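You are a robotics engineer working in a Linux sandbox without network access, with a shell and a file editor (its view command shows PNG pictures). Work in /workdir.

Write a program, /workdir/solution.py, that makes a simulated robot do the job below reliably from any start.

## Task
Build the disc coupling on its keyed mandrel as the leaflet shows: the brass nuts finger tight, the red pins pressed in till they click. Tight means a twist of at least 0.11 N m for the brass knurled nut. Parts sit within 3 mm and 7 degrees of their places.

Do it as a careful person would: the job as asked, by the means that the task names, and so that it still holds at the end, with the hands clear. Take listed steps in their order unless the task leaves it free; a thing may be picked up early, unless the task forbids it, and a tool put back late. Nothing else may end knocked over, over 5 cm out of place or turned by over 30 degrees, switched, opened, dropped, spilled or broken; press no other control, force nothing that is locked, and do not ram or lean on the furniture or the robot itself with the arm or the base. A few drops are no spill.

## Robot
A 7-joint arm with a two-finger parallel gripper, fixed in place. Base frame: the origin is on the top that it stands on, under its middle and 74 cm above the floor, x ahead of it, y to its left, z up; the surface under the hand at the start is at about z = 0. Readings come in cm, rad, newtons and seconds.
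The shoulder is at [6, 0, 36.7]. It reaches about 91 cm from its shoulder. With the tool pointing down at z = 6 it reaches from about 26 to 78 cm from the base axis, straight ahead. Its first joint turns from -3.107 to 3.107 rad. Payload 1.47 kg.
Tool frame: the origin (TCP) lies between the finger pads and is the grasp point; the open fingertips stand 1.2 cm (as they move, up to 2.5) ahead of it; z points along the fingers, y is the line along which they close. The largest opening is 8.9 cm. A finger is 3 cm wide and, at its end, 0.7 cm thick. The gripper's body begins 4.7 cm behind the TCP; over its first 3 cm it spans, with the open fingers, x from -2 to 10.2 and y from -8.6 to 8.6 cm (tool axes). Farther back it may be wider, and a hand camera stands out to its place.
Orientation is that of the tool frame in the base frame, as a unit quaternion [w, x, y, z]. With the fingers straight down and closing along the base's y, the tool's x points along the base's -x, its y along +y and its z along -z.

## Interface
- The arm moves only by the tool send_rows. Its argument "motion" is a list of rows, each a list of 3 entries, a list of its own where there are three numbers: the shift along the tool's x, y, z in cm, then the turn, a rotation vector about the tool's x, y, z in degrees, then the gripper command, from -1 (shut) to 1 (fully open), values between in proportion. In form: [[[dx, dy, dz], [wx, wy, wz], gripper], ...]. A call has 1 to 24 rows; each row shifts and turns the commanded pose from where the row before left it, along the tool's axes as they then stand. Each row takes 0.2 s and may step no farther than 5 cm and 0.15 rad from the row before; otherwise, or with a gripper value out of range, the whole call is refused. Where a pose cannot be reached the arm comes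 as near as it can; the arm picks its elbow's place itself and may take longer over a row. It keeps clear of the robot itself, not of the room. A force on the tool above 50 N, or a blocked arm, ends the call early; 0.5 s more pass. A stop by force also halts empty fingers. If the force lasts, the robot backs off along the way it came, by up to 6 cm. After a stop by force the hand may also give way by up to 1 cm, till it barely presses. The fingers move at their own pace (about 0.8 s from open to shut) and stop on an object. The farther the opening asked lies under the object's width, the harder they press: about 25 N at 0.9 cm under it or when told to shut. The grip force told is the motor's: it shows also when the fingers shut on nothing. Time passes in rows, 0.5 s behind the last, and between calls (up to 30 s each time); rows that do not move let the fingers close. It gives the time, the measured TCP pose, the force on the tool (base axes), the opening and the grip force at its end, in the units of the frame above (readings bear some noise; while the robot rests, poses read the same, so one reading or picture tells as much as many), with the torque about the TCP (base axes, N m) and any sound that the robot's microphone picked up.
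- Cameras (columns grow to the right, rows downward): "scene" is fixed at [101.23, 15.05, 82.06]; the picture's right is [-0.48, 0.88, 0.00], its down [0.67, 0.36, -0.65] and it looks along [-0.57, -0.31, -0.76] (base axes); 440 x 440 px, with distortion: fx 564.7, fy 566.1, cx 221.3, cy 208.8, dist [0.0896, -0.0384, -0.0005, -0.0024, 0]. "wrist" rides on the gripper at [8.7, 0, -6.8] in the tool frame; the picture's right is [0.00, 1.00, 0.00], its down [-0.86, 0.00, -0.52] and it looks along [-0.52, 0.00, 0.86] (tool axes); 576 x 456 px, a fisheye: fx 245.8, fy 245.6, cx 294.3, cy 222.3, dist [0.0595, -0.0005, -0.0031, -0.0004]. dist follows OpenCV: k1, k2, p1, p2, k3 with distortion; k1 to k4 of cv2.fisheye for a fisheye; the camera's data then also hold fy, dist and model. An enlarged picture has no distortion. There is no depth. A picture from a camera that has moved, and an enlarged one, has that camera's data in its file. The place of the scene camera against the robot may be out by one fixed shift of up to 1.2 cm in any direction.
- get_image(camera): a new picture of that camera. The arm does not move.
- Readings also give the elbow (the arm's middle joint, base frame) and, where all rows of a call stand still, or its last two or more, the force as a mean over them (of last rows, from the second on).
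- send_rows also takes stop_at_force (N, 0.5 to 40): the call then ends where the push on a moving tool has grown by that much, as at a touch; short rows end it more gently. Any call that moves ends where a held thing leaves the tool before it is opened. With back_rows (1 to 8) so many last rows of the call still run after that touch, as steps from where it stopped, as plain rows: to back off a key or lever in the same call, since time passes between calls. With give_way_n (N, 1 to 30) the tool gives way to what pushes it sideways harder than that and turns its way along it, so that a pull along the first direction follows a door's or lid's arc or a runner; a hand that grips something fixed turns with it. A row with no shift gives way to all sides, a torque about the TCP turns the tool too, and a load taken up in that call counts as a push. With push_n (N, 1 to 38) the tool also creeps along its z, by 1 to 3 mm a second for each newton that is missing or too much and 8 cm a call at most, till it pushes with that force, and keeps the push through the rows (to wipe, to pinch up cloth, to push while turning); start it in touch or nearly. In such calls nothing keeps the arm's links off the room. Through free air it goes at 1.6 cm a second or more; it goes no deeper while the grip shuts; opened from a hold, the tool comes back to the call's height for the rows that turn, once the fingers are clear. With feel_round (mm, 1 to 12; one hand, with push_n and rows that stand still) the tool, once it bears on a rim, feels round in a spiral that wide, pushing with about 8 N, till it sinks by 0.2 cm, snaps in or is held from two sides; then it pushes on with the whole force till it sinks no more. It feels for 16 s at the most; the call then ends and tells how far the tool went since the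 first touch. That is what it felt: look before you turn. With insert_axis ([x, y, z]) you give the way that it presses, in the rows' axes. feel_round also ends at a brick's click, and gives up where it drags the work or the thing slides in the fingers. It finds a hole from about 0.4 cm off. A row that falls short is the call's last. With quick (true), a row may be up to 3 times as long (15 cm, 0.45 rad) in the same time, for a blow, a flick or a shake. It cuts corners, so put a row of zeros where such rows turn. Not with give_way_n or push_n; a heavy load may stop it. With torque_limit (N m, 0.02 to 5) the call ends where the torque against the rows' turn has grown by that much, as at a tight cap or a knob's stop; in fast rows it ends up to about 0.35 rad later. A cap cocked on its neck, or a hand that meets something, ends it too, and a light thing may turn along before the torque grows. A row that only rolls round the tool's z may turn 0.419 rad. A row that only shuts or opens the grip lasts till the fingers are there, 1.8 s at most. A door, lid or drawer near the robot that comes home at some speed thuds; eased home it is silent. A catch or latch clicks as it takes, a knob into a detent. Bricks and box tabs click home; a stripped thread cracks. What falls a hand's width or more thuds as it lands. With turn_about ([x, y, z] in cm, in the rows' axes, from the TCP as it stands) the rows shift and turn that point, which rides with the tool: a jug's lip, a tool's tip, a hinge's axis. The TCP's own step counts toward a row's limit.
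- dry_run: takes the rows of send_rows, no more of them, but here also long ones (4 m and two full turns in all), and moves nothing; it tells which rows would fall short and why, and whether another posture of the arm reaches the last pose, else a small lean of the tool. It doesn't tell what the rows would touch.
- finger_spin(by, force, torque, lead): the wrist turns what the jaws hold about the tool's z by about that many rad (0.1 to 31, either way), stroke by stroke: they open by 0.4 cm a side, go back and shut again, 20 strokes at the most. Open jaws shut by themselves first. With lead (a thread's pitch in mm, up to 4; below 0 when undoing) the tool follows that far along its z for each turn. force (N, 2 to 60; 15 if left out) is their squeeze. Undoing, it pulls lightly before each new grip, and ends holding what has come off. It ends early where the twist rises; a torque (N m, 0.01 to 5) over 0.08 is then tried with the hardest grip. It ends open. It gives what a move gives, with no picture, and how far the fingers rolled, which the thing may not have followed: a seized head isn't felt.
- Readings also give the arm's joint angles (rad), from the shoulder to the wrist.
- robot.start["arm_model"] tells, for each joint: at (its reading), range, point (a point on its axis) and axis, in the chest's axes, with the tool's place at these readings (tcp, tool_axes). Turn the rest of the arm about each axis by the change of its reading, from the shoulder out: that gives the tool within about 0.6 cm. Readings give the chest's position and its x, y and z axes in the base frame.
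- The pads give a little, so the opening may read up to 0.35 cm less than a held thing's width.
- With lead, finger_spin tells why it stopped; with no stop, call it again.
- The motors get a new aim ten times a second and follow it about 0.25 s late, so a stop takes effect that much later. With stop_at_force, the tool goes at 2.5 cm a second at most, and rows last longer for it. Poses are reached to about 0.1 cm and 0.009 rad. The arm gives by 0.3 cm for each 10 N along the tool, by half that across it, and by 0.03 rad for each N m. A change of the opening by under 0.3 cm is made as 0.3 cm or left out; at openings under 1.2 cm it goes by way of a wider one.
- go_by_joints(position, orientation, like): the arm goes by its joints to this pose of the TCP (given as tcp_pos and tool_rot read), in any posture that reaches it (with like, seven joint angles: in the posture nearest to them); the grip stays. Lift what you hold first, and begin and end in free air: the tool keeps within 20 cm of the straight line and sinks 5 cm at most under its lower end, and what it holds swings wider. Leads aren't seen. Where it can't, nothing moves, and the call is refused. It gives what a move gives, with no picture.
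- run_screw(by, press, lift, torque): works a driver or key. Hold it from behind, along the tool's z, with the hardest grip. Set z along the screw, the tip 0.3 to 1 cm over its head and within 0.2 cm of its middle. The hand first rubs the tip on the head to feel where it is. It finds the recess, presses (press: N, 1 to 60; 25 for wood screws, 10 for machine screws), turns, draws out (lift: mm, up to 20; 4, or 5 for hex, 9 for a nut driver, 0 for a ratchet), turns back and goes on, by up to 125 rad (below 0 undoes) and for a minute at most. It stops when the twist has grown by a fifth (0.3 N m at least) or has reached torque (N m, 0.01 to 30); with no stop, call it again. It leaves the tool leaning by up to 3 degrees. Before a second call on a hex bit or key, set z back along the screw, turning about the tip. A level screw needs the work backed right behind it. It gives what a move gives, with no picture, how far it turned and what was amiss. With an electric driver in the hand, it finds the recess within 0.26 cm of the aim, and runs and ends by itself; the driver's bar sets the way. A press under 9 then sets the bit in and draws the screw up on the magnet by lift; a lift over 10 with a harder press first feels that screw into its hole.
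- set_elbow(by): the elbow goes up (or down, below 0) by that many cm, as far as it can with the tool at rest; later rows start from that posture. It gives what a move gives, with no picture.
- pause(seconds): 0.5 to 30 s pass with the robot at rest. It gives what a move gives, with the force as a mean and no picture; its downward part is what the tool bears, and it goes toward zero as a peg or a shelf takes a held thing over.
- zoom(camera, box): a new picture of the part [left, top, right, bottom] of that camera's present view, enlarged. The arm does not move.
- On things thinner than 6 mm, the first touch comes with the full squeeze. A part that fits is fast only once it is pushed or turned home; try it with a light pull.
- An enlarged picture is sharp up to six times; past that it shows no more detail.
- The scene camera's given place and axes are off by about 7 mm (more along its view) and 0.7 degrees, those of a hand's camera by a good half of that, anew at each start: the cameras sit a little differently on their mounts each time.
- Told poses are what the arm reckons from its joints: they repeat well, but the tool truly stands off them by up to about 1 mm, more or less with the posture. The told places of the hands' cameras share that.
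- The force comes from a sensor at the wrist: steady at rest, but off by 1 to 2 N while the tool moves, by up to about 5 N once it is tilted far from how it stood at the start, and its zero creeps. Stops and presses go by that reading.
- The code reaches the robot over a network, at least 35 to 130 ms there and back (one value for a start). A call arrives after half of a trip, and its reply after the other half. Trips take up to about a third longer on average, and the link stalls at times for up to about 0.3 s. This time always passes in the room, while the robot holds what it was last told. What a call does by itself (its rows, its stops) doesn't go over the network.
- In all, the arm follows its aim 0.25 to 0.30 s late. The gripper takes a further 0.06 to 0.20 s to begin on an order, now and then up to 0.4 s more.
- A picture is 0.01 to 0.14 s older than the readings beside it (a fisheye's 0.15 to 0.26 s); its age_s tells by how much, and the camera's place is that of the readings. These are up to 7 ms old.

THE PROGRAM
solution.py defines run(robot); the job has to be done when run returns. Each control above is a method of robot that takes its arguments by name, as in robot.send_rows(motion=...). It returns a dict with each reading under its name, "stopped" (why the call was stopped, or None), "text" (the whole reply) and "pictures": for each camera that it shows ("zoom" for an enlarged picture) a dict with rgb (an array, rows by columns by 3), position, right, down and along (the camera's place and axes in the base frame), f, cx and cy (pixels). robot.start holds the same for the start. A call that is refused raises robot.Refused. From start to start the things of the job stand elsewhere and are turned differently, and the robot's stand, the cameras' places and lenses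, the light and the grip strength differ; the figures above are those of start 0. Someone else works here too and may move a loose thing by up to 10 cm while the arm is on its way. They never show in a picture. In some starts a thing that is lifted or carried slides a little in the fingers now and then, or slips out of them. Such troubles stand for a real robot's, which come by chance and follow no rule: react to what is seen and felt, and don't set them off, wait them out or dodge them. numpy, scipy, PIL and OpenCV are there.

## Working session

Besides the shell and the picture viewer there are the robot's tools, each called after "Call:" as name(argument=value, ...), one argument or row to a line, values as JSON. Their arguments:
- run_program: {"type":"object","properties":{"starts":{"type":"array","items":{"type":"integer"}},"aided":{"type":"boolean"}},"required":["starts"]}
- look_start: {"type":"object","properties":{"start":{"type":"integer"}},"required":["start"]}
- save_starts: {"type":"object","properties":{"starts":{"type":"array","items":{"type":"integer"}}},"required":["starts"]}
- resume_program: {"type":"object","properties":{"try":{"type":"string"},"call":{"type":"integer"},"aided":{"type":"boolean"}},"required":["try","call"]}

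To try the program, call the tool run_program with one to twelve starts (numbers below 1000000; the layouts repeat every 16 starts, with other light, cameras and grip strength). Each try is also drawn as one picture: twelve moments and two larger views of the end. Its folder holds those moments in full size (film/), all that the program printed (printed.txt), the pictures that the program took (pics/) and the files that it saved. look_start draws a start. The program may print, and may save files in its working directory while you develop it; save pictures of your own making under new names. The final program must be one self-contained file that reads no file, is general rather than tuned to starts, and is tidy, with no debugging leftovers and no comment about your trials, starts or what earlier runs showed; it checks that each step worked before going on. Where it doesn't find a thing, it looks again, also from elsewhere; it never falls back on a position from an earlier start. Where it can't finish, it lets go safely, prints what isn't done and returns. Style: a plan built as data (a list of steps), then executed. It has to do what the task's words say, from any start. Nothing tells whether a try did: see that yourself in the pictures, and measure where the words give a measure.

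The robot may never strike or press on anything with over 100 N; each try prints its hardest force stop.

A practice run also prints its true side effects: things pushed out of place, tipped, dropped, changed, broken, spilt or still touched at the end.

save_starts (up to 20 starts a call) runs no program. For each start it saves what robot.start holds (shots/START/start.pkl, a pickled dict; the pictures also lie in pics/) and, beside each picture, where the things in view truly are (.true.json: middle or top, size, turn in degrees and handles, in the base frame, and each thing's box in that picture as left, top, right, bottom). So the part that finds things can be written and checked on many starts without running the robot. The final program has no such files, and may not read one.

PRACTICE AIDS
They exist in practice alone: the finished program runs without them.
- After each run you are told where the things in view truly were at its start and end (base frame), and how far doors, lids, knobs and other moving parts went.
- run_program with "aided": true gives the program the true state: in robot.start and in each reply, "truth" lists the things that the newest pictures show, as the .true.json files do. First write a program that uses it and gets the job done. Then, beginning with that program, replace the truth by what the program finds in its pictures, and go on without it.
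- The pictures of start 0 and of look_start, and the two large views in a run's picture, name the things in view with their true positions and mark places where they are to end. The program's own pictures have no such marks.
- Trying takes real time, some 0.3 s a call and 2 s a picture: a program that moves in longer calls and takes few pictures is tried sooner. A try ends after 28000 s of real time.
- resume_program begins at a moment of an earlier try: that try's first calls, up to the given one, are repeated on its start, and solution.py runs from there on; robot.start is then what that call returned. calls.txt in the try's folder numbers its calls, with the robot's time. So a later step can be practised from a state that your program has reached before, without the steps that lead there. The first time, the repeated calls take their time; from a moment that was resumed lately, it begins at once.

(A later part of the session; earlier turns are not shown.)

View /tmp/m3021.png

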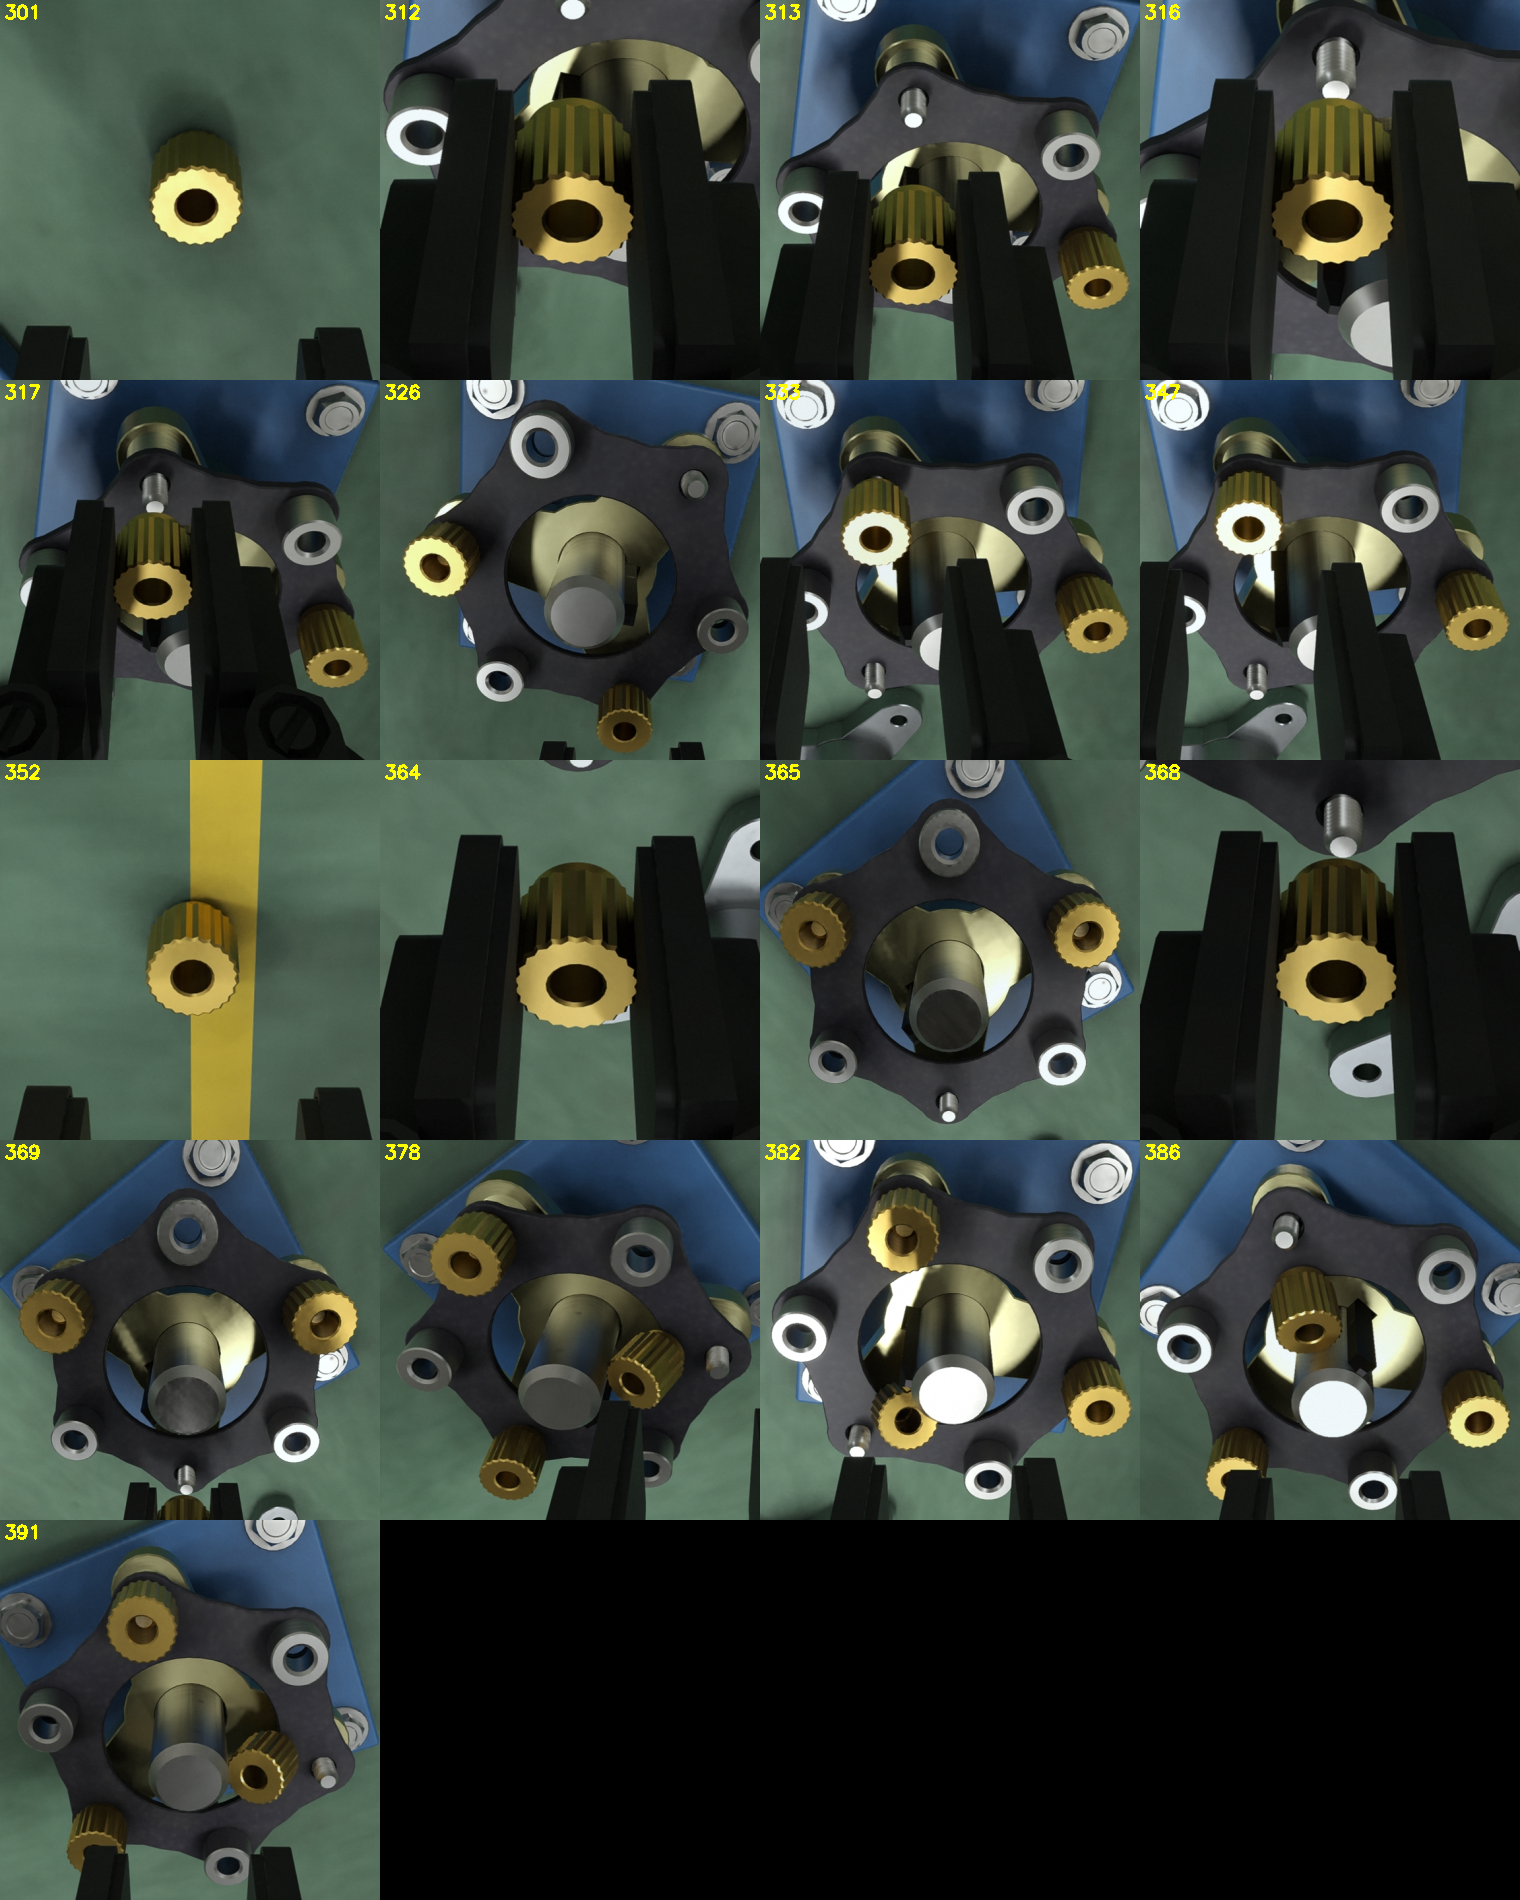

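```bash
cd /workdir && sed -n 1044,1150p solution.py; sed -n 1291,1792p solution.py
```

```text
            for cell in grid.peaks(scores.max(axis=0), 0.15, 1.2, count)]


class Part:
    """A thing of the job, where it was last seen and, on the stack, which slot it takes."""

    def __init__(self, kind, pose, slot=None):
        self.kind, self.pose, self.slot = kind, pose, slot

    @property
    def overturned(self):
        return self.kind in OVERTURNED and self.tilt > 0

    @property
    def shape(self):
        return (OVERTURNED if self.overturned else SHAPES)[self.kind]

    @property
    def body(self):
        return Body(self.shape, self.pose)

    @property
    def middle(self):
        """The middle of a sleeve or of a pin's head; for other things, that of the foot."""
        return apply(self.pose, (0, 0, WAIST.get(self.kind, 0)))

    @property
    def tilt(self):
        """The tilt of the stance that is nearest to the part's pose."""
        seen = lean_between(self.pose, frame()) / DEG
        return min((0, *STANCES.get(self.kind, ())), key=lambda tilt: abs(tilt - seen))

    @property
    def heading(self):
        """The way that the foot of a part on its side points."""
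        return np.arctan2(-self.pose[1, 2], -self.pose[0, 2])

    @property
    def points(self):
        return apply(self.pose, self.shape.skin)

    def covers(self, place, margin=0.4):
        """Whether the part, seen from above, comes within `margin` of a place."""
        points = np.vstack([self.points, self.middle])
        return np.hypot(*(points[:, :2] - place[:2]).T).min() < margin


def joined(parts):
    """Upright parts as one body, in the frame of the first."""
    def placed(outline, back):
        return lambda x, y: outline(*(row[0] * x + row[1] * y + row[3] for row in back[:2]))

    solids, rims, barrels = [], [], []
    for part in parts:
        local = inverse(parts[0].pose) @ part.pose
        solids += [(placed(outline, inverse(local)), bottom + local[2, 3], top + local[2, 3])
                   for outline, bottom, top in part.shape.solids]
        barrels += [(*apply(local, (x, y, 0))[:2], radius, bottom + local[2, 3], top + local[2, 3])
                    for x, y, radius, bottom, top in part.shape.barrels]
        rims.append(moved(local, part.shape.rims))
    return Body(Shape(solids, rims, barrels), parts[0].pose)


def resting(kind, place, heading, tilt):
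    """A part that rests on `place` in one of its stances, with its foot towards `heading`."""
    middle = shift(*place[:2], place[2] + STANCES[kind][tilt]) @ turn(z=heading)
    arm_up = turn(y=-tilt * DEG) @ turn(z=np.pi * (kind == "studded hub"))
    return Part(kind, middle @ arm_up @ shift(z=-WAIST.get(kind, 0)))


def locate_loose(part, shots, others=(), reach=0.6, swivel=9 * DEG, count=4):
    """Fits a resting part that may have shifted and turned about the vertical.

    An inverted nut gets a bonus, since it matches the upright outline nearly as well.
    """
    rounded, propped = part.kind in WAIST and part.tilt in (0, INVERTED), part.tilt == PROPPED
    ranges = {0: (reach, reach / 6), 1: (reach, reach / 6), 5: (0 if rounded else swivel, 3 * DEG)}
    spread = [reach / 2, reach / 2, 0.015 + 0.1 * propped, 1e-4, 0.003 + 0.1 * propped, 0.2]
    pose, quality = locate(part.body, shots, ranges, spread, others,
                           frame(part.middle) @ turn(z=part.heading), count)
    return Fit(pose, quality + 0.13 * (part.kind == "brass nut" and part.tilt == INVERTED))


def locate_leaning(part, shots, others):
    """Fits a large part of which one side may have come to rest on something."""
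    ranges = {0: (0.45, 0.15), 1: (0.45, 0.15), 2: (1.0, 0.5),
              3: (18 * DEG, 6 * DEG), 4: (18 * DEG, 6 * DEG)}
    pivot = frame(apply(part.pose, (0, 0, OUTLINES[part.kind][0])))
    return locate(part.body, shots, ranges, [0.4, 0.4, 0.8, 0.2, 0.2, 0.1], others, pivot)


def locate_cocked(hub, shots, others):
    """Fits a hub that may hang askew with its foot on the mandrel."""
    ranges = {0: (0, 0.25), 2: (0.8, 0.4), 5: (15 * DEG, 5 * DEG),
              3: (20 * DEG, 4 * DEG), 4: (20 * DEG, 4 * DEG)}
    return locate(hub.body, shots, ranges, [0.1, 0.1, 0.8, 0.2, 0.2, 0.3], others, count=2)


def identify(kind, place, shots, others=()):
    """The best fit of a part that rests near `place`, whichever way up and round."""
    pose, quality = best_fit([resting(kind, place, heading, tilt) for tilt in STANCES[kind]
                              for heading in headings_to_try(kind, tilt)], shots, others)
    keyed = "hub" in kind and not Part(kind, pose).tilt
    return Fit(turn_to_keyway(pose, shots) if keyed else pose, quality)


def headings_to_try(kind, tilt):
class Bench:
    """What is known of the bench: the mandrel, what is built on it and what lies about."""

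    def __init__(self, plate):
        self.mandrel, self.built, self.loose = Part("mandrel", plate), [], []
        self.grid = Grid(plate[:3, 3], 66, 0.4)
        self.relief = np.full((self.grid.size, self.grid.size), TALLEST, np.float32)
        self.tint = self.open = self.first_sight = None
        self.mirages, self.depth = [], np.inf

    @property
    def parts(self):
        return [self.mandrel, *self.built, *self.loose]

    def play(self, pose):
        """How far the key's play has let a hub turn on the mandrel."""
        return wrap(yaw_of(pose) - yaw_of(self.mandrel.pose))

    def guides(self, kind):
        """The built parts by which a part of this kind is aimed, its base first."""
        stack = [self.mandrel, *self.built]
        return stack[[part.kind for part in stack].index(JOINTS[kind].base):]

    def seat(self, kind, slot, base=None):
        """Where a part belongs, given where its base is seen.

        The drilled hub shares the play of the key between the mandrel and the ring.
        """
        base = self.guides(kind)[0].pose if base is None else base
        return seat(kind, slot, base) @ turn(z=-0.15 * self.play(base) * (kind == "drilled hub"))

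    def height_of(self, part):
        """How far a built part stands above its seat."""
        return part.pose[2, 3] - self.seat(part.kind, part.slot)[2, 3]

    def free_slots(self, kind, shoulder):
        """The slots still to be filled; the nearest comes last, so it can serve as a holder."""
        slots = sorted(range(len(JOINTS[kind].angles)),
                       key=lambda slot: gap(self.seat(kind, slot), frame(shoulder)))
        taken = [part.slot for part in self.built if part.kind == kind]
        return [slot for slot in slots[1:] + slots[:1] if slot not in taken]

    def is_next(self, kind):
        """Whether a part of this kind is the next to go on the stack."""
        order = [kind for kind, joint in JOINTS.items() for _ in joint.angles]
        return [kind] == order[len(self.built):][:1]

    def dropped_on(self, kind, slot, shot):
        """How well a part that has dropped onto its guide fits the picture, and that part."""
        place, joint = self.seat(kind, slot), JOINTS[kind]
        guesses = [Part(kind, raised(place, rise) @ turn(z=heading)) for rise, heading
                   in product((joint.release, joint.entry), headings_to_try(kind, 0))]
        others = self.bodies_near(place)
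        fits = [locate_cocked(guess, [shot], others) for guess in guesses if kind in FLANGES]
        pose, quality = max(fits or [best_fit(guesses, [shot], others)],
                            key=lambda fit: fit.quality)
        threaded = gap(pose, place) < (0.5 if kind in WAIST else 1.5)
        return quality * threaded, Part(kind, pose, slot)

    def is_home(self, part):
        """Whether a large part has gone all the way on, the right way round."""
        off = inverse(self.seat(part.kind, part.slot)) @ part.pose
        return (part.kind not in WAIST and off[2, 3] < 0.3
                and abs(wrap(yaw_of(off), THIRD)) < 10 * DEG)

    def take_stock(self, wide_shots, close_ups):
        """Finds the loose parts anew, and the relief of whatever else stands there."""
        self.tint = bench_tint(wide_shots, self.mandrel.pose)
        self.loose = [part for part in self.loose if part.slot is not None]
        self.map_relief(wide_shots + close_ups)
        used_up = JOINTS.keys() - self.lacking().keys()
        self.loose += [part for part in find_parts(close_ups, self.mandrel.pose, self.tint,
                                                   self.is_open) if part.kind not in used_up]
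        self.first_sight = self.first_sight or (close_ups, np.vstack(
            [part.points for part in self.parts if part.kind in JOINTS] or [np.zeros((0, 3))]))
        self.map_relief(wide_shots + close_ups)

    def lacking(self):
        """How many parts of each kind are neither built in nor known to lie about."""
        return (Counter({kind: len(joint.angles) for kind, joint in JOINTS.items()})
                - Counter(part.kind for part in self.parts))

    def likely_fallen(self, kind, shots):
        """What may be a part of this kind, in any stance, wherever something new has turned up."""
        known, plate = [part for part in self.parts if part.kind in JOINTS], self.mandrel.pose
        spots = [spot for spot in newcomers(shots, *self.first_sight, plate, kind)
                 if self.open[self.grid.index(spot)] and not self.is_bolt(spot)]
        spots = (self.ground(spot) for spot in spots if not any(p.covers(spot) for p in known))
        rated = []
        for rank, spot in enumerate(islice(spots, 8)):
            if views := facing(shots, spot + UP)[:3]:
                quality, part = self.recognise(kind, spot, views)
                doubts = rank + 8 * sum(gap(part.pose, mirage) < 1.5 for mirage in self.mirages)
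                if quality > 0.4:
                    rated.append((quality - 0.03 * doubts, part))
        return [part for _, part in sorted(rated, key=lambda pair: -pair[0])]

    def recognise(self, kind, spot, shots):
        """How well a part that rests near the spot fits the pictures, and that part."""
        pose, quality = identify(kind, spot, shots, self.bodies_near(frame(spot)))
        part = Part(kind, pose)
        unlikely = (not has_its_colour(part, shots, self.tint)
                    or kind in WAIST and self.is_bolt(part.middle))
        return quality - 0.3 * unlikely, part

    def bodies_near(self, pose, without=None):
        return [part.body for part in self.parts
                if part is not without and gap(part.pose, pose) < 12]

    def map_relief(self, shots):
        known = np.vstack([STAND.skin, *(part.points for part in self.parts)])
        self.relief, self.open = carve(self.grid, shots, self.tint, self.mandrel.pose, known)

    def ground(self, place):
        """The point under a place on the bench, the plate or a block."""
        tops = [part.shape.solids[0][2] for part in self.parts if part.kind not in JOINTS
                and part.shape.covers(apply(inverse(part.pose), [*place[:2], 0]), 0)]
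        return np.array([*place[:2], max(tops, default=0.0)])

    def is_off_the_wall(self, poses):
        across = (inverse(self.mandrel.pose) @ np.reshape(poses, (-1, 4, 4)))[:, 0]
        return (hand_cloud(MAX_OPENING) @ across[:, :3].T + across[:, 3]).min() > -self.depth

    def is_bolt(self, place):
        bolts = apply(self.mandrel.pose, [(*bolt, 0) for bolt in BOLTS])
        return np.hypot(*(bolts[:, :2] - place[:2]).T).min() < 1

    def is_open(self, place):
        on_plate = self.mandrel.shape.covers(apply(inverse(self.mandrel.pose), place), 0)
        return self.open[self.grid.index(place)] and not on_plate


class Obstacles:
    """How high things stand on a patch of the bench, when grown by various margins."""

    def __init__(self, bench, parts, grid):
        self.grid, self.grown = grid, {}
        self.heights = bench.relief[bench.grid.index(grid.points(0))]
        for part in parts:
            points = part.points
            np.maximum.at(self.heights, grid.index(points), points[:, 2])
        self.heights[[0, -1]] = self.heights[:, [0, -1]] = 0

    def headroom(self, points, margin):
        """The least height of the points over what stands within `margin` of them."""
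        if margin not in self.grown:
            x, y = self.grid.stencil(margin + 1e-6)
            self.grown[margin] = cv2.dilate(self.heights, np.uint8(np.hypot(x, y) < margin + 0.03))
        return (points[..., 2] - self.grown[margin][self.grid.index(points)]).min()


class Planner:
    """Chooses grasps and ways that the arm can reach and that touch nothing."""

    # The room round the fingers and round the rest of the hand, with its cost.
    SQUEEZES = [(0.7, 1.5, 0.0), (0.4, 1.0, 0.7), (0.2, 0.6, 2.0), (0.1, 0.3, 6.0)]

    def __init__(self, model, bench, parts):
        self.model, self.bench, self.wide = model, bench, Obstacles(bench, parts, bench.grid)
        self.patch = lru_cache(4)(lambda *centre: Obstacles(bench, parts, Grid(centre, 28, 0.1)))

    def near(self, place):
        return self.patch(*6 * np.rint(place[:2] / 6))

    def tightness(self, pose, openings):
        """A cost for how little room the hand has at a pose; infinite if it would touch."""
        fingers, rest = (apply(pose, np.vstack(cloud))
                         for cloud in zip(*(hand_points(round(w, 1)) for w in openings)))
        obstacles = self.near(pose[:3, 3])
        for finger_margin, margin, cost in self.SQUEEZES:
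            if (obstacles.headroom(fingers, finger_margin) > 0.09
                    and obstacles.headroom(rest, margin) > margin):
                return cost
        return np.inf

    def arm_is_clear(self, joints):
        poses, points, _ = self.model.forward(np.atleast_2d(joints))
        if not self.bench.is_off_the_wall(poses):
            return False
        flange = poses[:, :3, 3] - 24 * poses[:, :3, 2]
        links = [np.linspace(points[:, 5], end, 4) for end in (flange, points[:, [3, 5]].mean(1))]
        links = np.reshape(links, (-1, 3))
        links = links[np.hypot(*(links - self.model.shoulder)[:, :2].T) > 22]
        return not len(links) or self.wide.headroom(links, 5.5) > 5.5

    def rank(self, poses, openings, costs):
        """Yields (index, cost, joints) for the usable poses, the best first."""
        costs = np.array([cost + self.tightness(pose, widths) if np.isfinite(cost) else cost
                          for pose, widths, cost in zip(poses, openings, costs)])
        roomy = np.flatnonzero(np.isfinite(costs))
        if len(roomy):
            joints, strain = self.model.solve(np.array(poses)[roomy])
            reach = np.hypot(*self.model.wrist(np.array(poses)[roomy])[:, :2].T)
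            total = (costs[roomy] + strain + 0.15 * abs(joints[:, 6])
                     + 0.8 * np.clip(FOLDED_REACH - reach, 0, None))
            for k in np.argsort(total)[:np.isfinite(total).sum()]:
                pose, cloud = poses[roomy[k]], hand_cloud(max(openings[roomy[k]]))
                heights = np.linspace(self.shortfall(pose, cloud) + 1, -0.3, 5)
< truncated lines 306-327 >
...lder[0])
        found = [self.model.follow(raised(pose, height), joints) for height in (5, 12, 22)]
        return [*(posture for posture in found if posture is not None),
                np.array([bearing, *POISE, joints[6]])]

    def routes(self, first, last, cloud):
        """Yields clear ways between two postures, as lists of postures, the shortest first."""
        stops = np.array([first, last, *self.postures_above(first), *self.postures_above(last)])
        lengths = abs(stops[:, None, :6] - stops[:, :6]).max(axis=2) + 0.05
        is_clear = lru_cache(lambda begin, end: self.way_is_clear(stops[begin], stops[end], cloud))
        ways = [[0, *via, 1] for count in range(4)
                for via in permutations(range(2, len(stops)), count)]
        for way in sorted(ways, key=lambda way: lengths[way[:-1], way[1:]].sum()):
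            if all(map(is_clear, way, way[1:])):
                yield stops[way[1:]]

    def crowding(self, part, pose):
        """A cost for pushing a part from this tool pose; infinite if the lane is blocked."""
        stroke, foot = push_stroke(part, pose), self.bench.ground(part.middle) + 0.5 * UP
        lane = foot + np.linspace(0.2, 1, 8)[:, None] * stroke
        if self.near(foot).headroom(lane, 0.3) < 0:
            return np.inf
        return (max(self.tightness(frame(share * stroke) @ pose, (0,)) for share in (0.3, 0.6, 1))
                + sum(self.wide.headroom(lane[-1], margin) < 0 for margin in (1.2, 2, 2.8, 3.6)))

    def can_run_in(self, hold):
        """Whether the hand can slide along its axis into a grasp that may be under the stand."""
        hand = np.vstack(hand_points(round(hold.opening, 1)))
        for back in np.arange(0, hold.run_in, 2):
            points = apply(hold.pose @ shift(z=-back), hand)
            under, z = from_stand(points) < 1, points[:, 2]
            wall = np.where(z < STAND_BOTTOM, PEDESTAL_RADIUS + 0.3, COLUMN_RADIUS + 2)
            if ((from_stand(points) < 0.2) & (z > STAND_BOTTOM - 0.2) & (z < STAND_TOP + 0.8)
                    | (np.hypot(*points[:, :2].T) < wall) | (z < 0.1)).any():
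                return False
            if self.near(hold.pose[:3, 3]).headroom(points[~under], 0.4) < 0.1:
                return False
        return True

    def free_places(self, near):
        """Poses on the bare bench with room round them, in easy reach and not far off."""
        grid = self.bench.grid
        points, bare = grid.points(0)[..., :2], (self.wide.heights < 0.1) & self.bench.open
        room = grid.cell * cv2.distanceTransform(bare.astype(np.uint8), cv2.DIST_L2, 5)
        reach, detour, from_plate = (np.linalg.norm(points - place[:2], axis=2) for place in
                                     (self.model.shoulder, near, self.bench.mandrel.middle))
        score = (20 + np.minimum(room, 8) - 0.04 * detour - 0.15 * abs(from_plate - 16)
                 - 0.3 * np.clip(abs(reach - 48) - 10, 0, None))
        cells = grid.peaks(score * (room > 3.5), 0, 6, 8)
        return np.reshape([shift(*grid.place(*cell)) @ turn(z=angle * DEG)
                           for cell in cells for angle in range(0, 360, 30)], (-1, 4, 4))


# ---------------------------------------------------------------- grasps

# To turn a part over, the hand tilts by `tip` before it sets the part down.  A part that is
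# taken askew may swivel and let the fingers close farther by `play`.  Under the stand, the
# hand comes in along its own axis, from `run_in` back.
Grasp = namedtuple("Grasp", "pose width opening cost fit_to_place tip play run_in",
                   defaults=[0.0, 0.0, 0.0])
FLANGES = {"studded hub": (STUD_SIDE, HUB_HEIGHT - FLANGE / 2),
           "drilled hub": (KEY_SIDE, FLANGE / 2)}
AT_A_WALL, RUN_IN = -8 * DEG, 14.0
LEANS = [(side * tilt * DEG, -side * offset, 1 + tilt / 20) for tilt, offset
         in [(10, 0.2), (15, 0.5), (20, 0.7), (20, 1.1), (35, 1.1)] for side in (-1, 1)]
HEADINGS = np.arange(0, 360, 15) * DEG


def entrance(hold):
    """The pose that the hand comes straight down to on its way to a grasp."""
    return hold.pose @ shift(z=-hold.run_in)


def pinch(point, floor, width, heading, tilt=0.0, offset=0.0, cost=0.0, fit_to_place=True,
          slack=0.9, roll=0.0):
    """A grasp round `point` with the fingers' lowest corner at the height `floor`.

    The point lies `offset` from the middle of the pads, towards the camera.
    """
    to_corner = FINGER_HALF_WIDTH + offset * np.sign(tilt)
    depth = (point[2] - floor - to_corner * abs(np.sin(tilt))) / np.cos(tilt)
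    pose = (frame(point) @ hand_down(heading) @ turn(x=roll) @ turn(y=tilt)
            @ shift(-offset, 0, depth - tip_depth(width)))
    return Grasp(pose, width, min(width + slack, MAX_OPENING), cost if depth > 0.12 else np.inf,
                 fit_to_place)


def grasps(part, north):
    """The ways to take hold of a part as it lies; some only serve to move it elsewhere."""
    if part.kind in WAIST:
        on_its_side = part.tilt in (LYING, PROPPED)
        return list(lying_grasps(part)) if on_its_side else standing_grasps(part, north)
    if part.overturned and part.kind in FLANGES:
        return list(flank_grasps(part))
    if part.overturned:
        foot, holds = part.pose @ shift(z=RING_HEIGHT) @ turn(y=np.pi), inverted_ring_grasps()
    else:
        foot, holds = part.pose, upright_grasps(part.kind, north - yaw_of(part.pose))
    return [hold._replace(pose=foot @ hold.pose) for hold in holds]


def upright_grasps(kind, north):
    """Grasps of a hub or the ring, in its own frame."""
    if kind == "studded hub":
        return [pinch((*polar(1.28, arm), 2.35), 1.3 - abs(tilt) / 30, 7.04,
                      arm + side * np.pi / 2, tilt * DEG, cost=abs(tilt) / 8, slack=1.6)
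                for arm, side, tilt in product(STUD_SIDE, (-1, 1), (0, -10, 10, -20, 20))]
    if kind == "drilled hub":
        return [pinch((0, 0, 2.2), 1.25, 3.8, heading, tilt, offset, cost)
                for heading in north + HEADINGS for tilt, offset, cost in [(0, 0, 0), *LEANS[:6]]]
    return [pinch((*polar(BOLT_CIRCLE, bush), 0.9), 0.47, 1.4, bush + np.pi + aside, tilt, offset,
                  cost + 0.5 * abs(aside))
            for bush, aside in product(KEY_SIDE, np.arange(-150, 181, 30) * DEG)
            for tilt, offset, cost in [(0, 0, 0), *LEANS[:8]]]


def inverted_ring_grasps():
    """Grasps across a ring that stands on its bushes; the slanting ones serve to turn it over."""
    ways = [(-33, 0.7, 112, 0), (55, -1.1, -112, 1), (0, 0, 0, 8)]
    return [pinch((0, 0, RING_HEIGHT), 0.35, 8.3, heading, tilt * DEG, offset, cost, False)
            ._replace(tip=tip * DEG, play=0.7)
            for heading, (tilt, offset, tip, cost) in product(KEY_SIDE + STUD_SIDE, ways)]


def standing_grasps(part, north):
    """Grasps of a sleeve or pin that stands on either end."""
    headings = north + HEADINGS
    point, nut = part.middle + 0.2 * UP, part.kind == "brass nut"
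    holds = [(0, offset, 2 * abs(offset)) for offset in (0, -0.55, 0.55, -1.1, 1.1)] + LEANS
    found = [pinch(point + 0.2 * nut * UP, point[2] - 0.45, 2 * RADIUS[part.kind], heading, tilt,
                   offset, cost + 3 * (slack < 0.9), not (part.tilt or nut and offset), slack)
             for heading, (tilt, offset, cost), slack in product(headings, holds, (0.9, 0.5))]
    found += [pinch(point, point[2] - 0.55, 2 * RADIUS[part.kind], heading, AT_A_WALL, -1.1, 6,
                    False) for heading in headings]
    if part.tilt == INVERTED:
        found += [pinch(part.middle, part.middle[2] - 0.35, 2 * RADIUS[part.kind], heading, 0,
                        -1.1, -4, False)._replace(tip=55 * DEG) for heading in headings]
    return found


def flank_grasps(hub):
    """Grasps of an overturned hub by the flanks of a level or raised arm, from its end."""
    arms, z = FLANGES[hub.kind]
    for arm, side, steeper in product(arms, (1, -1), (0, 12, 24)):
        point = apply(hub.pose, (*polar(3.25, arm), z))
        x, y, rise = apply(hub.pose, (0, 0, z)) - point
        tilt = min(np.arctan2(np.hypot(x, y), -rise), 50 * DEG) - steeper * DEG
        hand = hand_down(np.arctan2(side * y, side * x), side * tilt)
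        yield Grasp(frame(point) @ hand @ shift(z=-tip_depth(2.25)), 2.25, 3.5,
                    steeper / 10 if rise < 0.5 else np.inf, False)


def lying_grasps(part):
    """Grasps of a pin or sleeve on its side: by its sides, by its ends or by a pin's shank.

    To be stood up, it is held with the fingers slanting towards its lower end.
    """
    ahead, pitch = part.heading, np.arcsin(-part.pose[2, 2])
    points, length = part.points, part.shape.skin[:, 2].max()
    holds = [(part.middle, 2 * RADIUS[part.kind], 0.0, 0.0),
             (apply(part.pose, (0, 0, length / 2)), length, np.pi / 2, 4.0)]
    if part.kind == "red pin":
        holds.append((apply(part.pose, (0, 0, 0.9)), 0.6, 0.0, 4.0))
    for (point, width, across, extra), side, tilt, offset, (under, slack) in product(
            holds, (1, -1), [AT_A_WALL, *np.arange(-40, 61, 10) * DEG],
            (-1.25, -1.1, -0.6, 0, 0.6, 1.1, 1.25), [(0.55, 0.9), (0.32, 0.55)]):
        slant = side * tilt - pitch
        to_place = not extra and side > 0 and slant > 34 * DEG and offset == -1.1
        cost = abs(slant - 50 * DEG) * 3 if to_place else 0.5 + abs(tilt) + abs(offset) / 2
        grasp = pinch(point, point[2] - under, width, ahead + across + (side < 0) * np.pi, tilt,
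                      offset, cost + extra + 3 * (slack < 0.9), to_place, slack,
                      -0.6 * side * pitch * bool(across))
        fits = abs(span_between_pads(grasp, points)).max() < width / 2 + 0.25
        yield grasp if fits else grasp._replace(cost=np.inf)


def span_between_pads(grasp, points):
    """From where to where, along the line of closing, points come between the pads."""
    x, y, z = apply(inverse(grasp.pose), points).T
    y = y[(abs(x) < FINGER_HALF_WIDTH + 0.15) & (z < tip_depth(grasp.width) + 0.15)]
    return np.array([y.min(initial=0), y.max(initial=0)])


def skew_grasps(part, north):
    """Grasps of a small part that need not be square to it, to get it out of a tight spot."""
    points, middle, found = part.points, part.middle, []
    for heading, tilt, offset, under in product(
            north + HEADINGS, np.array([-30, -15, -8, 0, 8, 15, 30, 45]) * DEG,
            (-1.3, -1.1, -0.6, 0, 0.6, 1.1, 1.3), (0.5, 0.25)):
        floor = middle[2] - under
        trial = pinch(middle + 0.25 * UP, floor, 1.5, heading, tilt, offset)
        span = span_between_pads(trial, points)
        width = max(np.ptp(span) - 0.1, 0.6)
        grasp = pinch(middle + 0.25 * UP + span.mean() * trial.pose[:3, 1], floor, width, heading,
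                      tilt, offset, 2 * width + abs(tilt) + offset ** 2 - 3 * under, False, 0.7)
        found.append(grasp._replace(play=max(width - 1.2, 0)))
    return found


def low_grasps(part, north):
    """Grasps with the hand laid low, to get a small part out from under the stand.

    The fingertips go past its middle by `bite`.  A pin that lies crosswise can also be taken
    by the near rim of its head, short of the shank.
    """
    points, lying, found = part.points, part.tilt in (LYING, PROPPED), []
    head = points[apply(inverse(part.pose), points)[:, 2] > PIN_SHANK - 0.01]
    ways = list(product((part.heading if lying else north) + HEADINGS, (0.3, 0), [points]))
    if lying and part.kind == "red pin":
        ways += [(part.heading + side * np.pi / 2, -0.36, head) for side in (1, -1)]
    for (heading, bite, taken), tilt in product(ways, (52, 58, 64)):
        pose = frame(part.middle) @ hand_down(heading, tilt * DEG) @ shift(1.15, 0, bite - 2.48)
        span = span_between_pads(Grasp(pose, 1.5, 0, 0, False), taken)
        width = max(np.ptp(span) - 0.1, 0.6)
        cost, play = 2 * width - 6 * bite + 3, max(width - 1.2, 0)
        found.append(Grasp(pose @ shift(y=span.mean()), width, width + 0.8, cost, False,
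                           play=play, run_in=RUN_IN))
    return found if from_stand(part.middle) < 4 else []


def pushes(part, north):
    """Places for the shut fingers beside a part, to push it along with their broad side."""
    points, found = part.points, []
    floor = points[:, 2].min() + 0.25
    for heading, side in product(north + HEADINGS, (1, -1)):
        outward = side * hand_down(heading)[:3, 1]
        beside = part.middle + (((points - part.middle) @ outward).max() + 1.1) * outward
        found += [pinch((*beside[:2], floor + 0.7), floor, 0, heading, tilt * DEG, offset,
                        abs(tilt) / 20 + abs(offset), slack=0)
                  for tilt, offset in product((0, -20, 20), (0, -1, 1))]
    return found


def push_stroke(part, pose):
    """How far and which way the fingers go from this tool pose to push a part."""
    return 4.5 * np.sign((part.middle - pose[:3, 3]) @ pose[:3, 1]) * pose[:3, 1]


# ---------------------------------------------------------------- where parts go

# A part's slots lie at `angles` on a circle of `radius`, `rise` above the foot of its base.
# It first meets its guide `entry` above the seat and is let go of `release` above the seat.
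Joint = namedtuple("Joint", "base radius angles rise entry release")
RING_SEAT = HUB_HEIGHT + BUSH_HEIGHT
NUT_SEAT = RING_SEAT + RING_THICKNESS
JOINTS = {
    "studded hub": Joint("mandrel", 0, [0], PLATE_TOP, MANDREL_TOP - PLATE_TOP, 0),
    "spacer bush": Joint("studded hub", BOLT_CIRCLE, STUD_SIDE, HUB_HEIGHT, 2.1, 0),
    "flex ring": Joint("studded hub", 0, [0], RING_SEAT, 1.1, 0),
    "brass nut": Joint("studded hub", BOLT_CIRCLE, STUD_SIDE, NUT_SEAT, 0.8, 0.55),
    "drilled hub": Joint("studded hub", 0, [0], RING_SEAT + RING_HEIGHT, 1.3, 0),
    "red pin": Joint("drilled hub", BOLT_CIRCLE, KEY_SIDE, FLANGE - PIN_SHANK, PIN_SHANK, 0.9)}


def release_height(part):
    """Slanting fingers cannot take a spacer all the way down, so it slides the rest."""
    return JOINTS[part.kind].release + 0.9 * (part.kind == "spacer bush" and part.tilt == LYING)


def seat(kind, slot, base):
    """Where a part belongs, given the pose of the part that it goes on."""
    joint = JOINTS[kind]
    return base @ shift(*polar(joint.radius, joint.angles[slot]), joint.rise)


def like_turns(kind):
    """The turns about its axis that make no difference to a part."""
    if kind in WAIST:
        return [turn(z=angle) for angle in HEADINGS]
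    return [turn(z=angle) for angle in (KEY_SIDE if kind == "flex ring" else [0])]


def nominal_seat(kind, slot, plate):
    base = JOINTS[kind].base
    return seat(kind, slot, plate if base == "mandrel" else nominal_seat(base, 0, plate))


# ---------------------------------------------------------------- moving and looking

SURVEY_HEIGHT, INSPECTION_HEIGHT = 32, 14
NEAR_VIEWS = [(-13, 0), (-13, 25), (13, 25), (13, 0), (13, -25), (-13, -25)]
FAR_VIEWS = [(-13, 42), (13, 42), (34, 22), (34, 0), (34, -22), (13, -42), (-13, -42)]
```

```bash
cd /workdir && cat > solution.py <<'E'
def run(robot):
    s = robot.start
    print(s["text"])
    print({k: v for k, v in s.items() if k not in ("text", "pictures", "arm_model", "truth")})
E
cat dev/harness.py | head -120; ls -t dev | head -12; ls src; sed -n 236,242p runs/043_start3021/calls.txt; sed -n 280,286p runs/043_start3021/calls.txt
```

```text
# ---- development harness (not part of the final program)
import pickle as _pickle, time as _time, traceback as _traceback, os as _os
_STATE = {"robot": None, "n": 0}


def trace(*items, shot=None, body=None, builder=None):
    calls = len(_STATE["robot"].log) - 1
    def show(v):
        if isinstance(v, np.ndarray):
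            return "[" + " ".join(f"{x:.3f}" if len(v) == 6 and k > 2 else f"{x:.2f}" for k, x in enumerate(v)) + "]"
        return f"{v:.2f}" if isinstance(v, float) else str(v).replace("\n", " | ")
    _STATE["lines"].append(f"{calls} " + " ".join(map(show, items)))
    open("trace.txt", "a").write(_STATE["lines"][-1] + "\n")
    if shot is not None:
        im = shot.rgb.astype(np.uint8).copy()
        for p in shot.project(apply(body.pose, shot.visible_edges(body)[:, :3])):
            cv2.circle(im, (int(p[0] * 16), int(p[1] * 16)), 16, (255, 0, 255), -1, cv2.LINE_AA, 4)
        cv2.imwrite(f"fit_{calls:04d}_{items[0]}.jpg", im[..., ::-1])
    if builder is not None:
        b = builder.bench
        _pickle.dump(dict(mount=builder.arm.mount.error, plate=b.mandrel.pose, corner=b.grid.corner, tint=b.tint, relief=b.relief.astype(np.float16), open=b.open,
                          built=[(p.kind, p.pose, p.slot) for p in b.built], loose=[(p.kind, p.pose, p.slot) for p in b.loose], grip=builder.arm.grip, step=items[1]),
                     open(f"state_{calls:04d}.pkl", "wb"))


class _Logged:
    def __init__(self, robot):
        self._robot, self.start, self.Refused, self.log = robot, robot.start, robot.Refused, []
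        self.log.append(("start", {}, robot.start))

    def __getattr__(self, name):
        def call(**arguments):
            try:
                reply = getattr(self._robot, name)(**arguments)
            except self._robot.Refused as refusal:
                self.log.append((name, arguments, {"refused": str(refusal)}))
                trace("REFUSED", name, refusal)
                raise
            self.log.append((name, arguments, reply))
            if reply.get("heard"):
                trace("HEARD", reply["heard"])
            if reply.get("stopped") and "as much as was asked" not in reply["stopped"]:
                trace("STOPPED", name, reply["stopped"], reply["tcp_pos"], reply["opening"])
            return reply
        return call


def _harness(main):
    def run(robot):
        logged = _Logged(robot)
        _STATE.update(robot=logged, lines=[])
        began = _time.process_time()
        try:
            main(logged)
        except Exception:
            print(_traceback.format_exc()[-1500:])
        print("cpu", round(_time.process_time() - began, 1), "calls", len(logged.log), "MB", __import__("resource").getrusage(0).ru_maxrss // 1000)
        _pickle.dump(logged.log, open("log.pkl", "wb"))
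    return run


def _resumed(robot, folder, call):
    """A builder in the state saved at `call` of an earlier try, with the arm where it is now."""
    now = robot.start
    robot.start = _pickle.load(open(f"/workdir/runs/{folder}/log.pkl", "rb"))[0][2]
    state = _pickle.load(open(f"/workdir/runs/{folder}/state_{call:04d}.pkl", "rb"))
    builder = Builder(robot)
    builder.arm.note(robot.pause(seconds=0.5))
    builder.arm.aimed, builder.arm.grip, builder.arm.mount.error = builder.arm.pose, state["grip"], state["mount"]
    b = builder.bench = Bench(state["plate"])
    b.grid.corner, b.tint, b.relief, b.open = state["corner"], state["tint"], state["relief"].astype(np.float32), state["open"]
    b.built, b.loose = [Part(*p) for p in state["built"]], [Part(*p) for p in state["loose"]]
    return builder, [s.name for s in PLAN].index(state["step"])


_run, run = run, _harness(run)
final_v7.py
core.py
t16.py
p3.py
p2.py
p1.py
final_v6.py
t15.py
n4.py
n3.py
n2.py
n1.py
a_geometry.py
b_shapes.py
c_vision.py
d_arm.py
e_bench.py
f_plan.py
g_scout.py
h_builder.py
i_plan.py
236 326.7 s send_rows
237 327.7 s send_rows
238 329.5 s send_rows
239 348.5 s finger_spin
240 349.8 s send_rows
241 351.2 s send_rows
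242 352.3 s pause
280 532.2 s send_rows
281 533.2 s send_rows
282 535.0 s send_rows
283 553.7 s finger_spin
284 555.0 s send_rows
285 556.6 s send_rows
286 557.6 s pause
```

Call:
resume_program(
  try="043_start3021",
  call=330,
)

```text
start 3021: the program ran to its end; ended at 756 s after 0 calls; force stops 1, the hardest at 50 N; side effects: coupling nut is still touched; picture: runs/044_start3021/film.png
truly, at the start (base frame, cm): studded hub middle [43.3, -30.4, 2.5], turned 70.0 degrees; bushed flex ring middle [48.9, -12.6, 0.7], turned 66.0 degrees; drilled hub middle [31.1, -9.9, 1.4], turned 124.0 degrees; spacer bush middle [31.7, -29.0, 0.5], turned 77.0 degrees; spacer bush middle [27.9, -18.9, 0.5], turned -105.0 degrees; spacer bush middle [22.9, -17.6, 0.5], turned -84.0 degrees; brass knurled nut middle [33.9, -34.5, 0.8], turned 6.0 degrees; red drive pin middle [14.7, -20.6, 0.7], turned 97.0 degrees; brass knurled nut middle [61.2, -22.5, 0.8], turned -110.0 degrees; red drive pin middle [23.5, -27.3, 0.7], turned -60.0 degrees; brass knurled nut middle [47.6, -51.4, 0.8], turned 23.0 degrees; red drive pin middle [32.5, -18.0, 0.7], turned 160.0 degrees; leaflet middle [17.8, -42.0, 13.3], turned 135.0 degrees; pin block middle [18.2, -8.0, 1.2], turned 135.0 degrees
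truly, at the end (base frame, cm): studded hub middle [36.2, -23.8, 3.5], turned 130.0 degrees; bushed flex ring middle [37.0, -23.1, 5.4], turned 10.0 degrees; drilled hub middle [31.1, -9.9, 1.4], turned 124.0 degrees; spacer bush middle [40.6, -24.4, 4.3], turned -3.0 degrees; spacer bush middle [34.1, -25.6, 4.3], turned -50.0 degrees; spacer bush middle [36.3, -19.4, 4.3], turned -88.0 degrees; brass knurled nut middle [40.5, -24.4, 5.9], turned 33.0 degrees; red drive pin middle [14.7, -20.6, 0.7], turned 97.0 degrees; brass knurled nut middle [34.0, -25.6, 5.9], turned -89.0 degrees; red drive pin middle [23.5, -27.3, 0.7], turned -60.0 degrees; brass knurled nut middle [36.3, -20.5, 6.0], turned 107.0 degrees; red drive pin middle [55.3, -30.0, 0.7], turned 160.0 degrees; pin block middle [18.2, -8.0, 1.2], turned 135.0 degrees; leaflet middle [17.8, -42.0, 13.3], turned 135.0 degrees; nut block middle [52.1, -41.9, 0.5], turned 135.0 degrees; cylinder barrel middle [59.6, -49.3, 3.2], turned 135.0 degrees
time_s: 756.2
tcp_pos: [35.78, -20.02, 9.02]
tool_rot: [0.003, -0.098, 0.995, -0.009]
wrist_force: [-0.4, 0.6, 0.3]
wrist_torque: [-0.09, -0.07, 0.01]
opening: 2.48
grasp_force: 0.0
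joint angles: [0.11, 0.258, -0.604, 2.642, 0.464, 0.3, 2.023]
elbow: [17.9, -1.7, 63.9]
chest position: [-0.0, -0.01, 36.69]
chest axes: [[1.0, 0.0, 0.0], [0.0, 1.0, 0.0], [0.0, 0.0, 1.0]]
stops so far: 1, the hardest at 50 N
stopped: the force on the tool passed its limit at 50 N (the readings are from after the stop); the commanded pose is now the measured one
fingers rolled: 2.793
strokes: 2
{'stopped': 'the force on the tool passed its limit at 50 N (the readings are from after the stop); the commanded pose is now the measured one', 'time_s': 756.2, 'tcp_pos': [35.78, -20.02, 9.02], 'tool_rot': [0.003, -0.098, 0.995, -0.009], 'wrist_force': [-0.4, 0.6, 0.3], 'wrist_torque': [-0.09, -0.07, 0.01], 'opening': 2.48, 'grasp_force': 0.0, 'joint angles': [0.11, 0.258, -0.604, 2.642, 0.464, 0.3, 2.023], 'elbow': [17.9, -1.7, 63.9], 'chest position': [-0.0, -0.01, 36.69], 'chest axes': [[1.0, 0.0, 0.0], [0.0, 1.0, 0.0], [0.0, 0.0, 1.0]], 'stops so far': '1, the hardest at 50 N', 'fingers rolled': 2.793, 'strokes': 2}
```

```bash
cd /workdir && cp dev/final_v7.py solution.py
```

```text
(no output)
```

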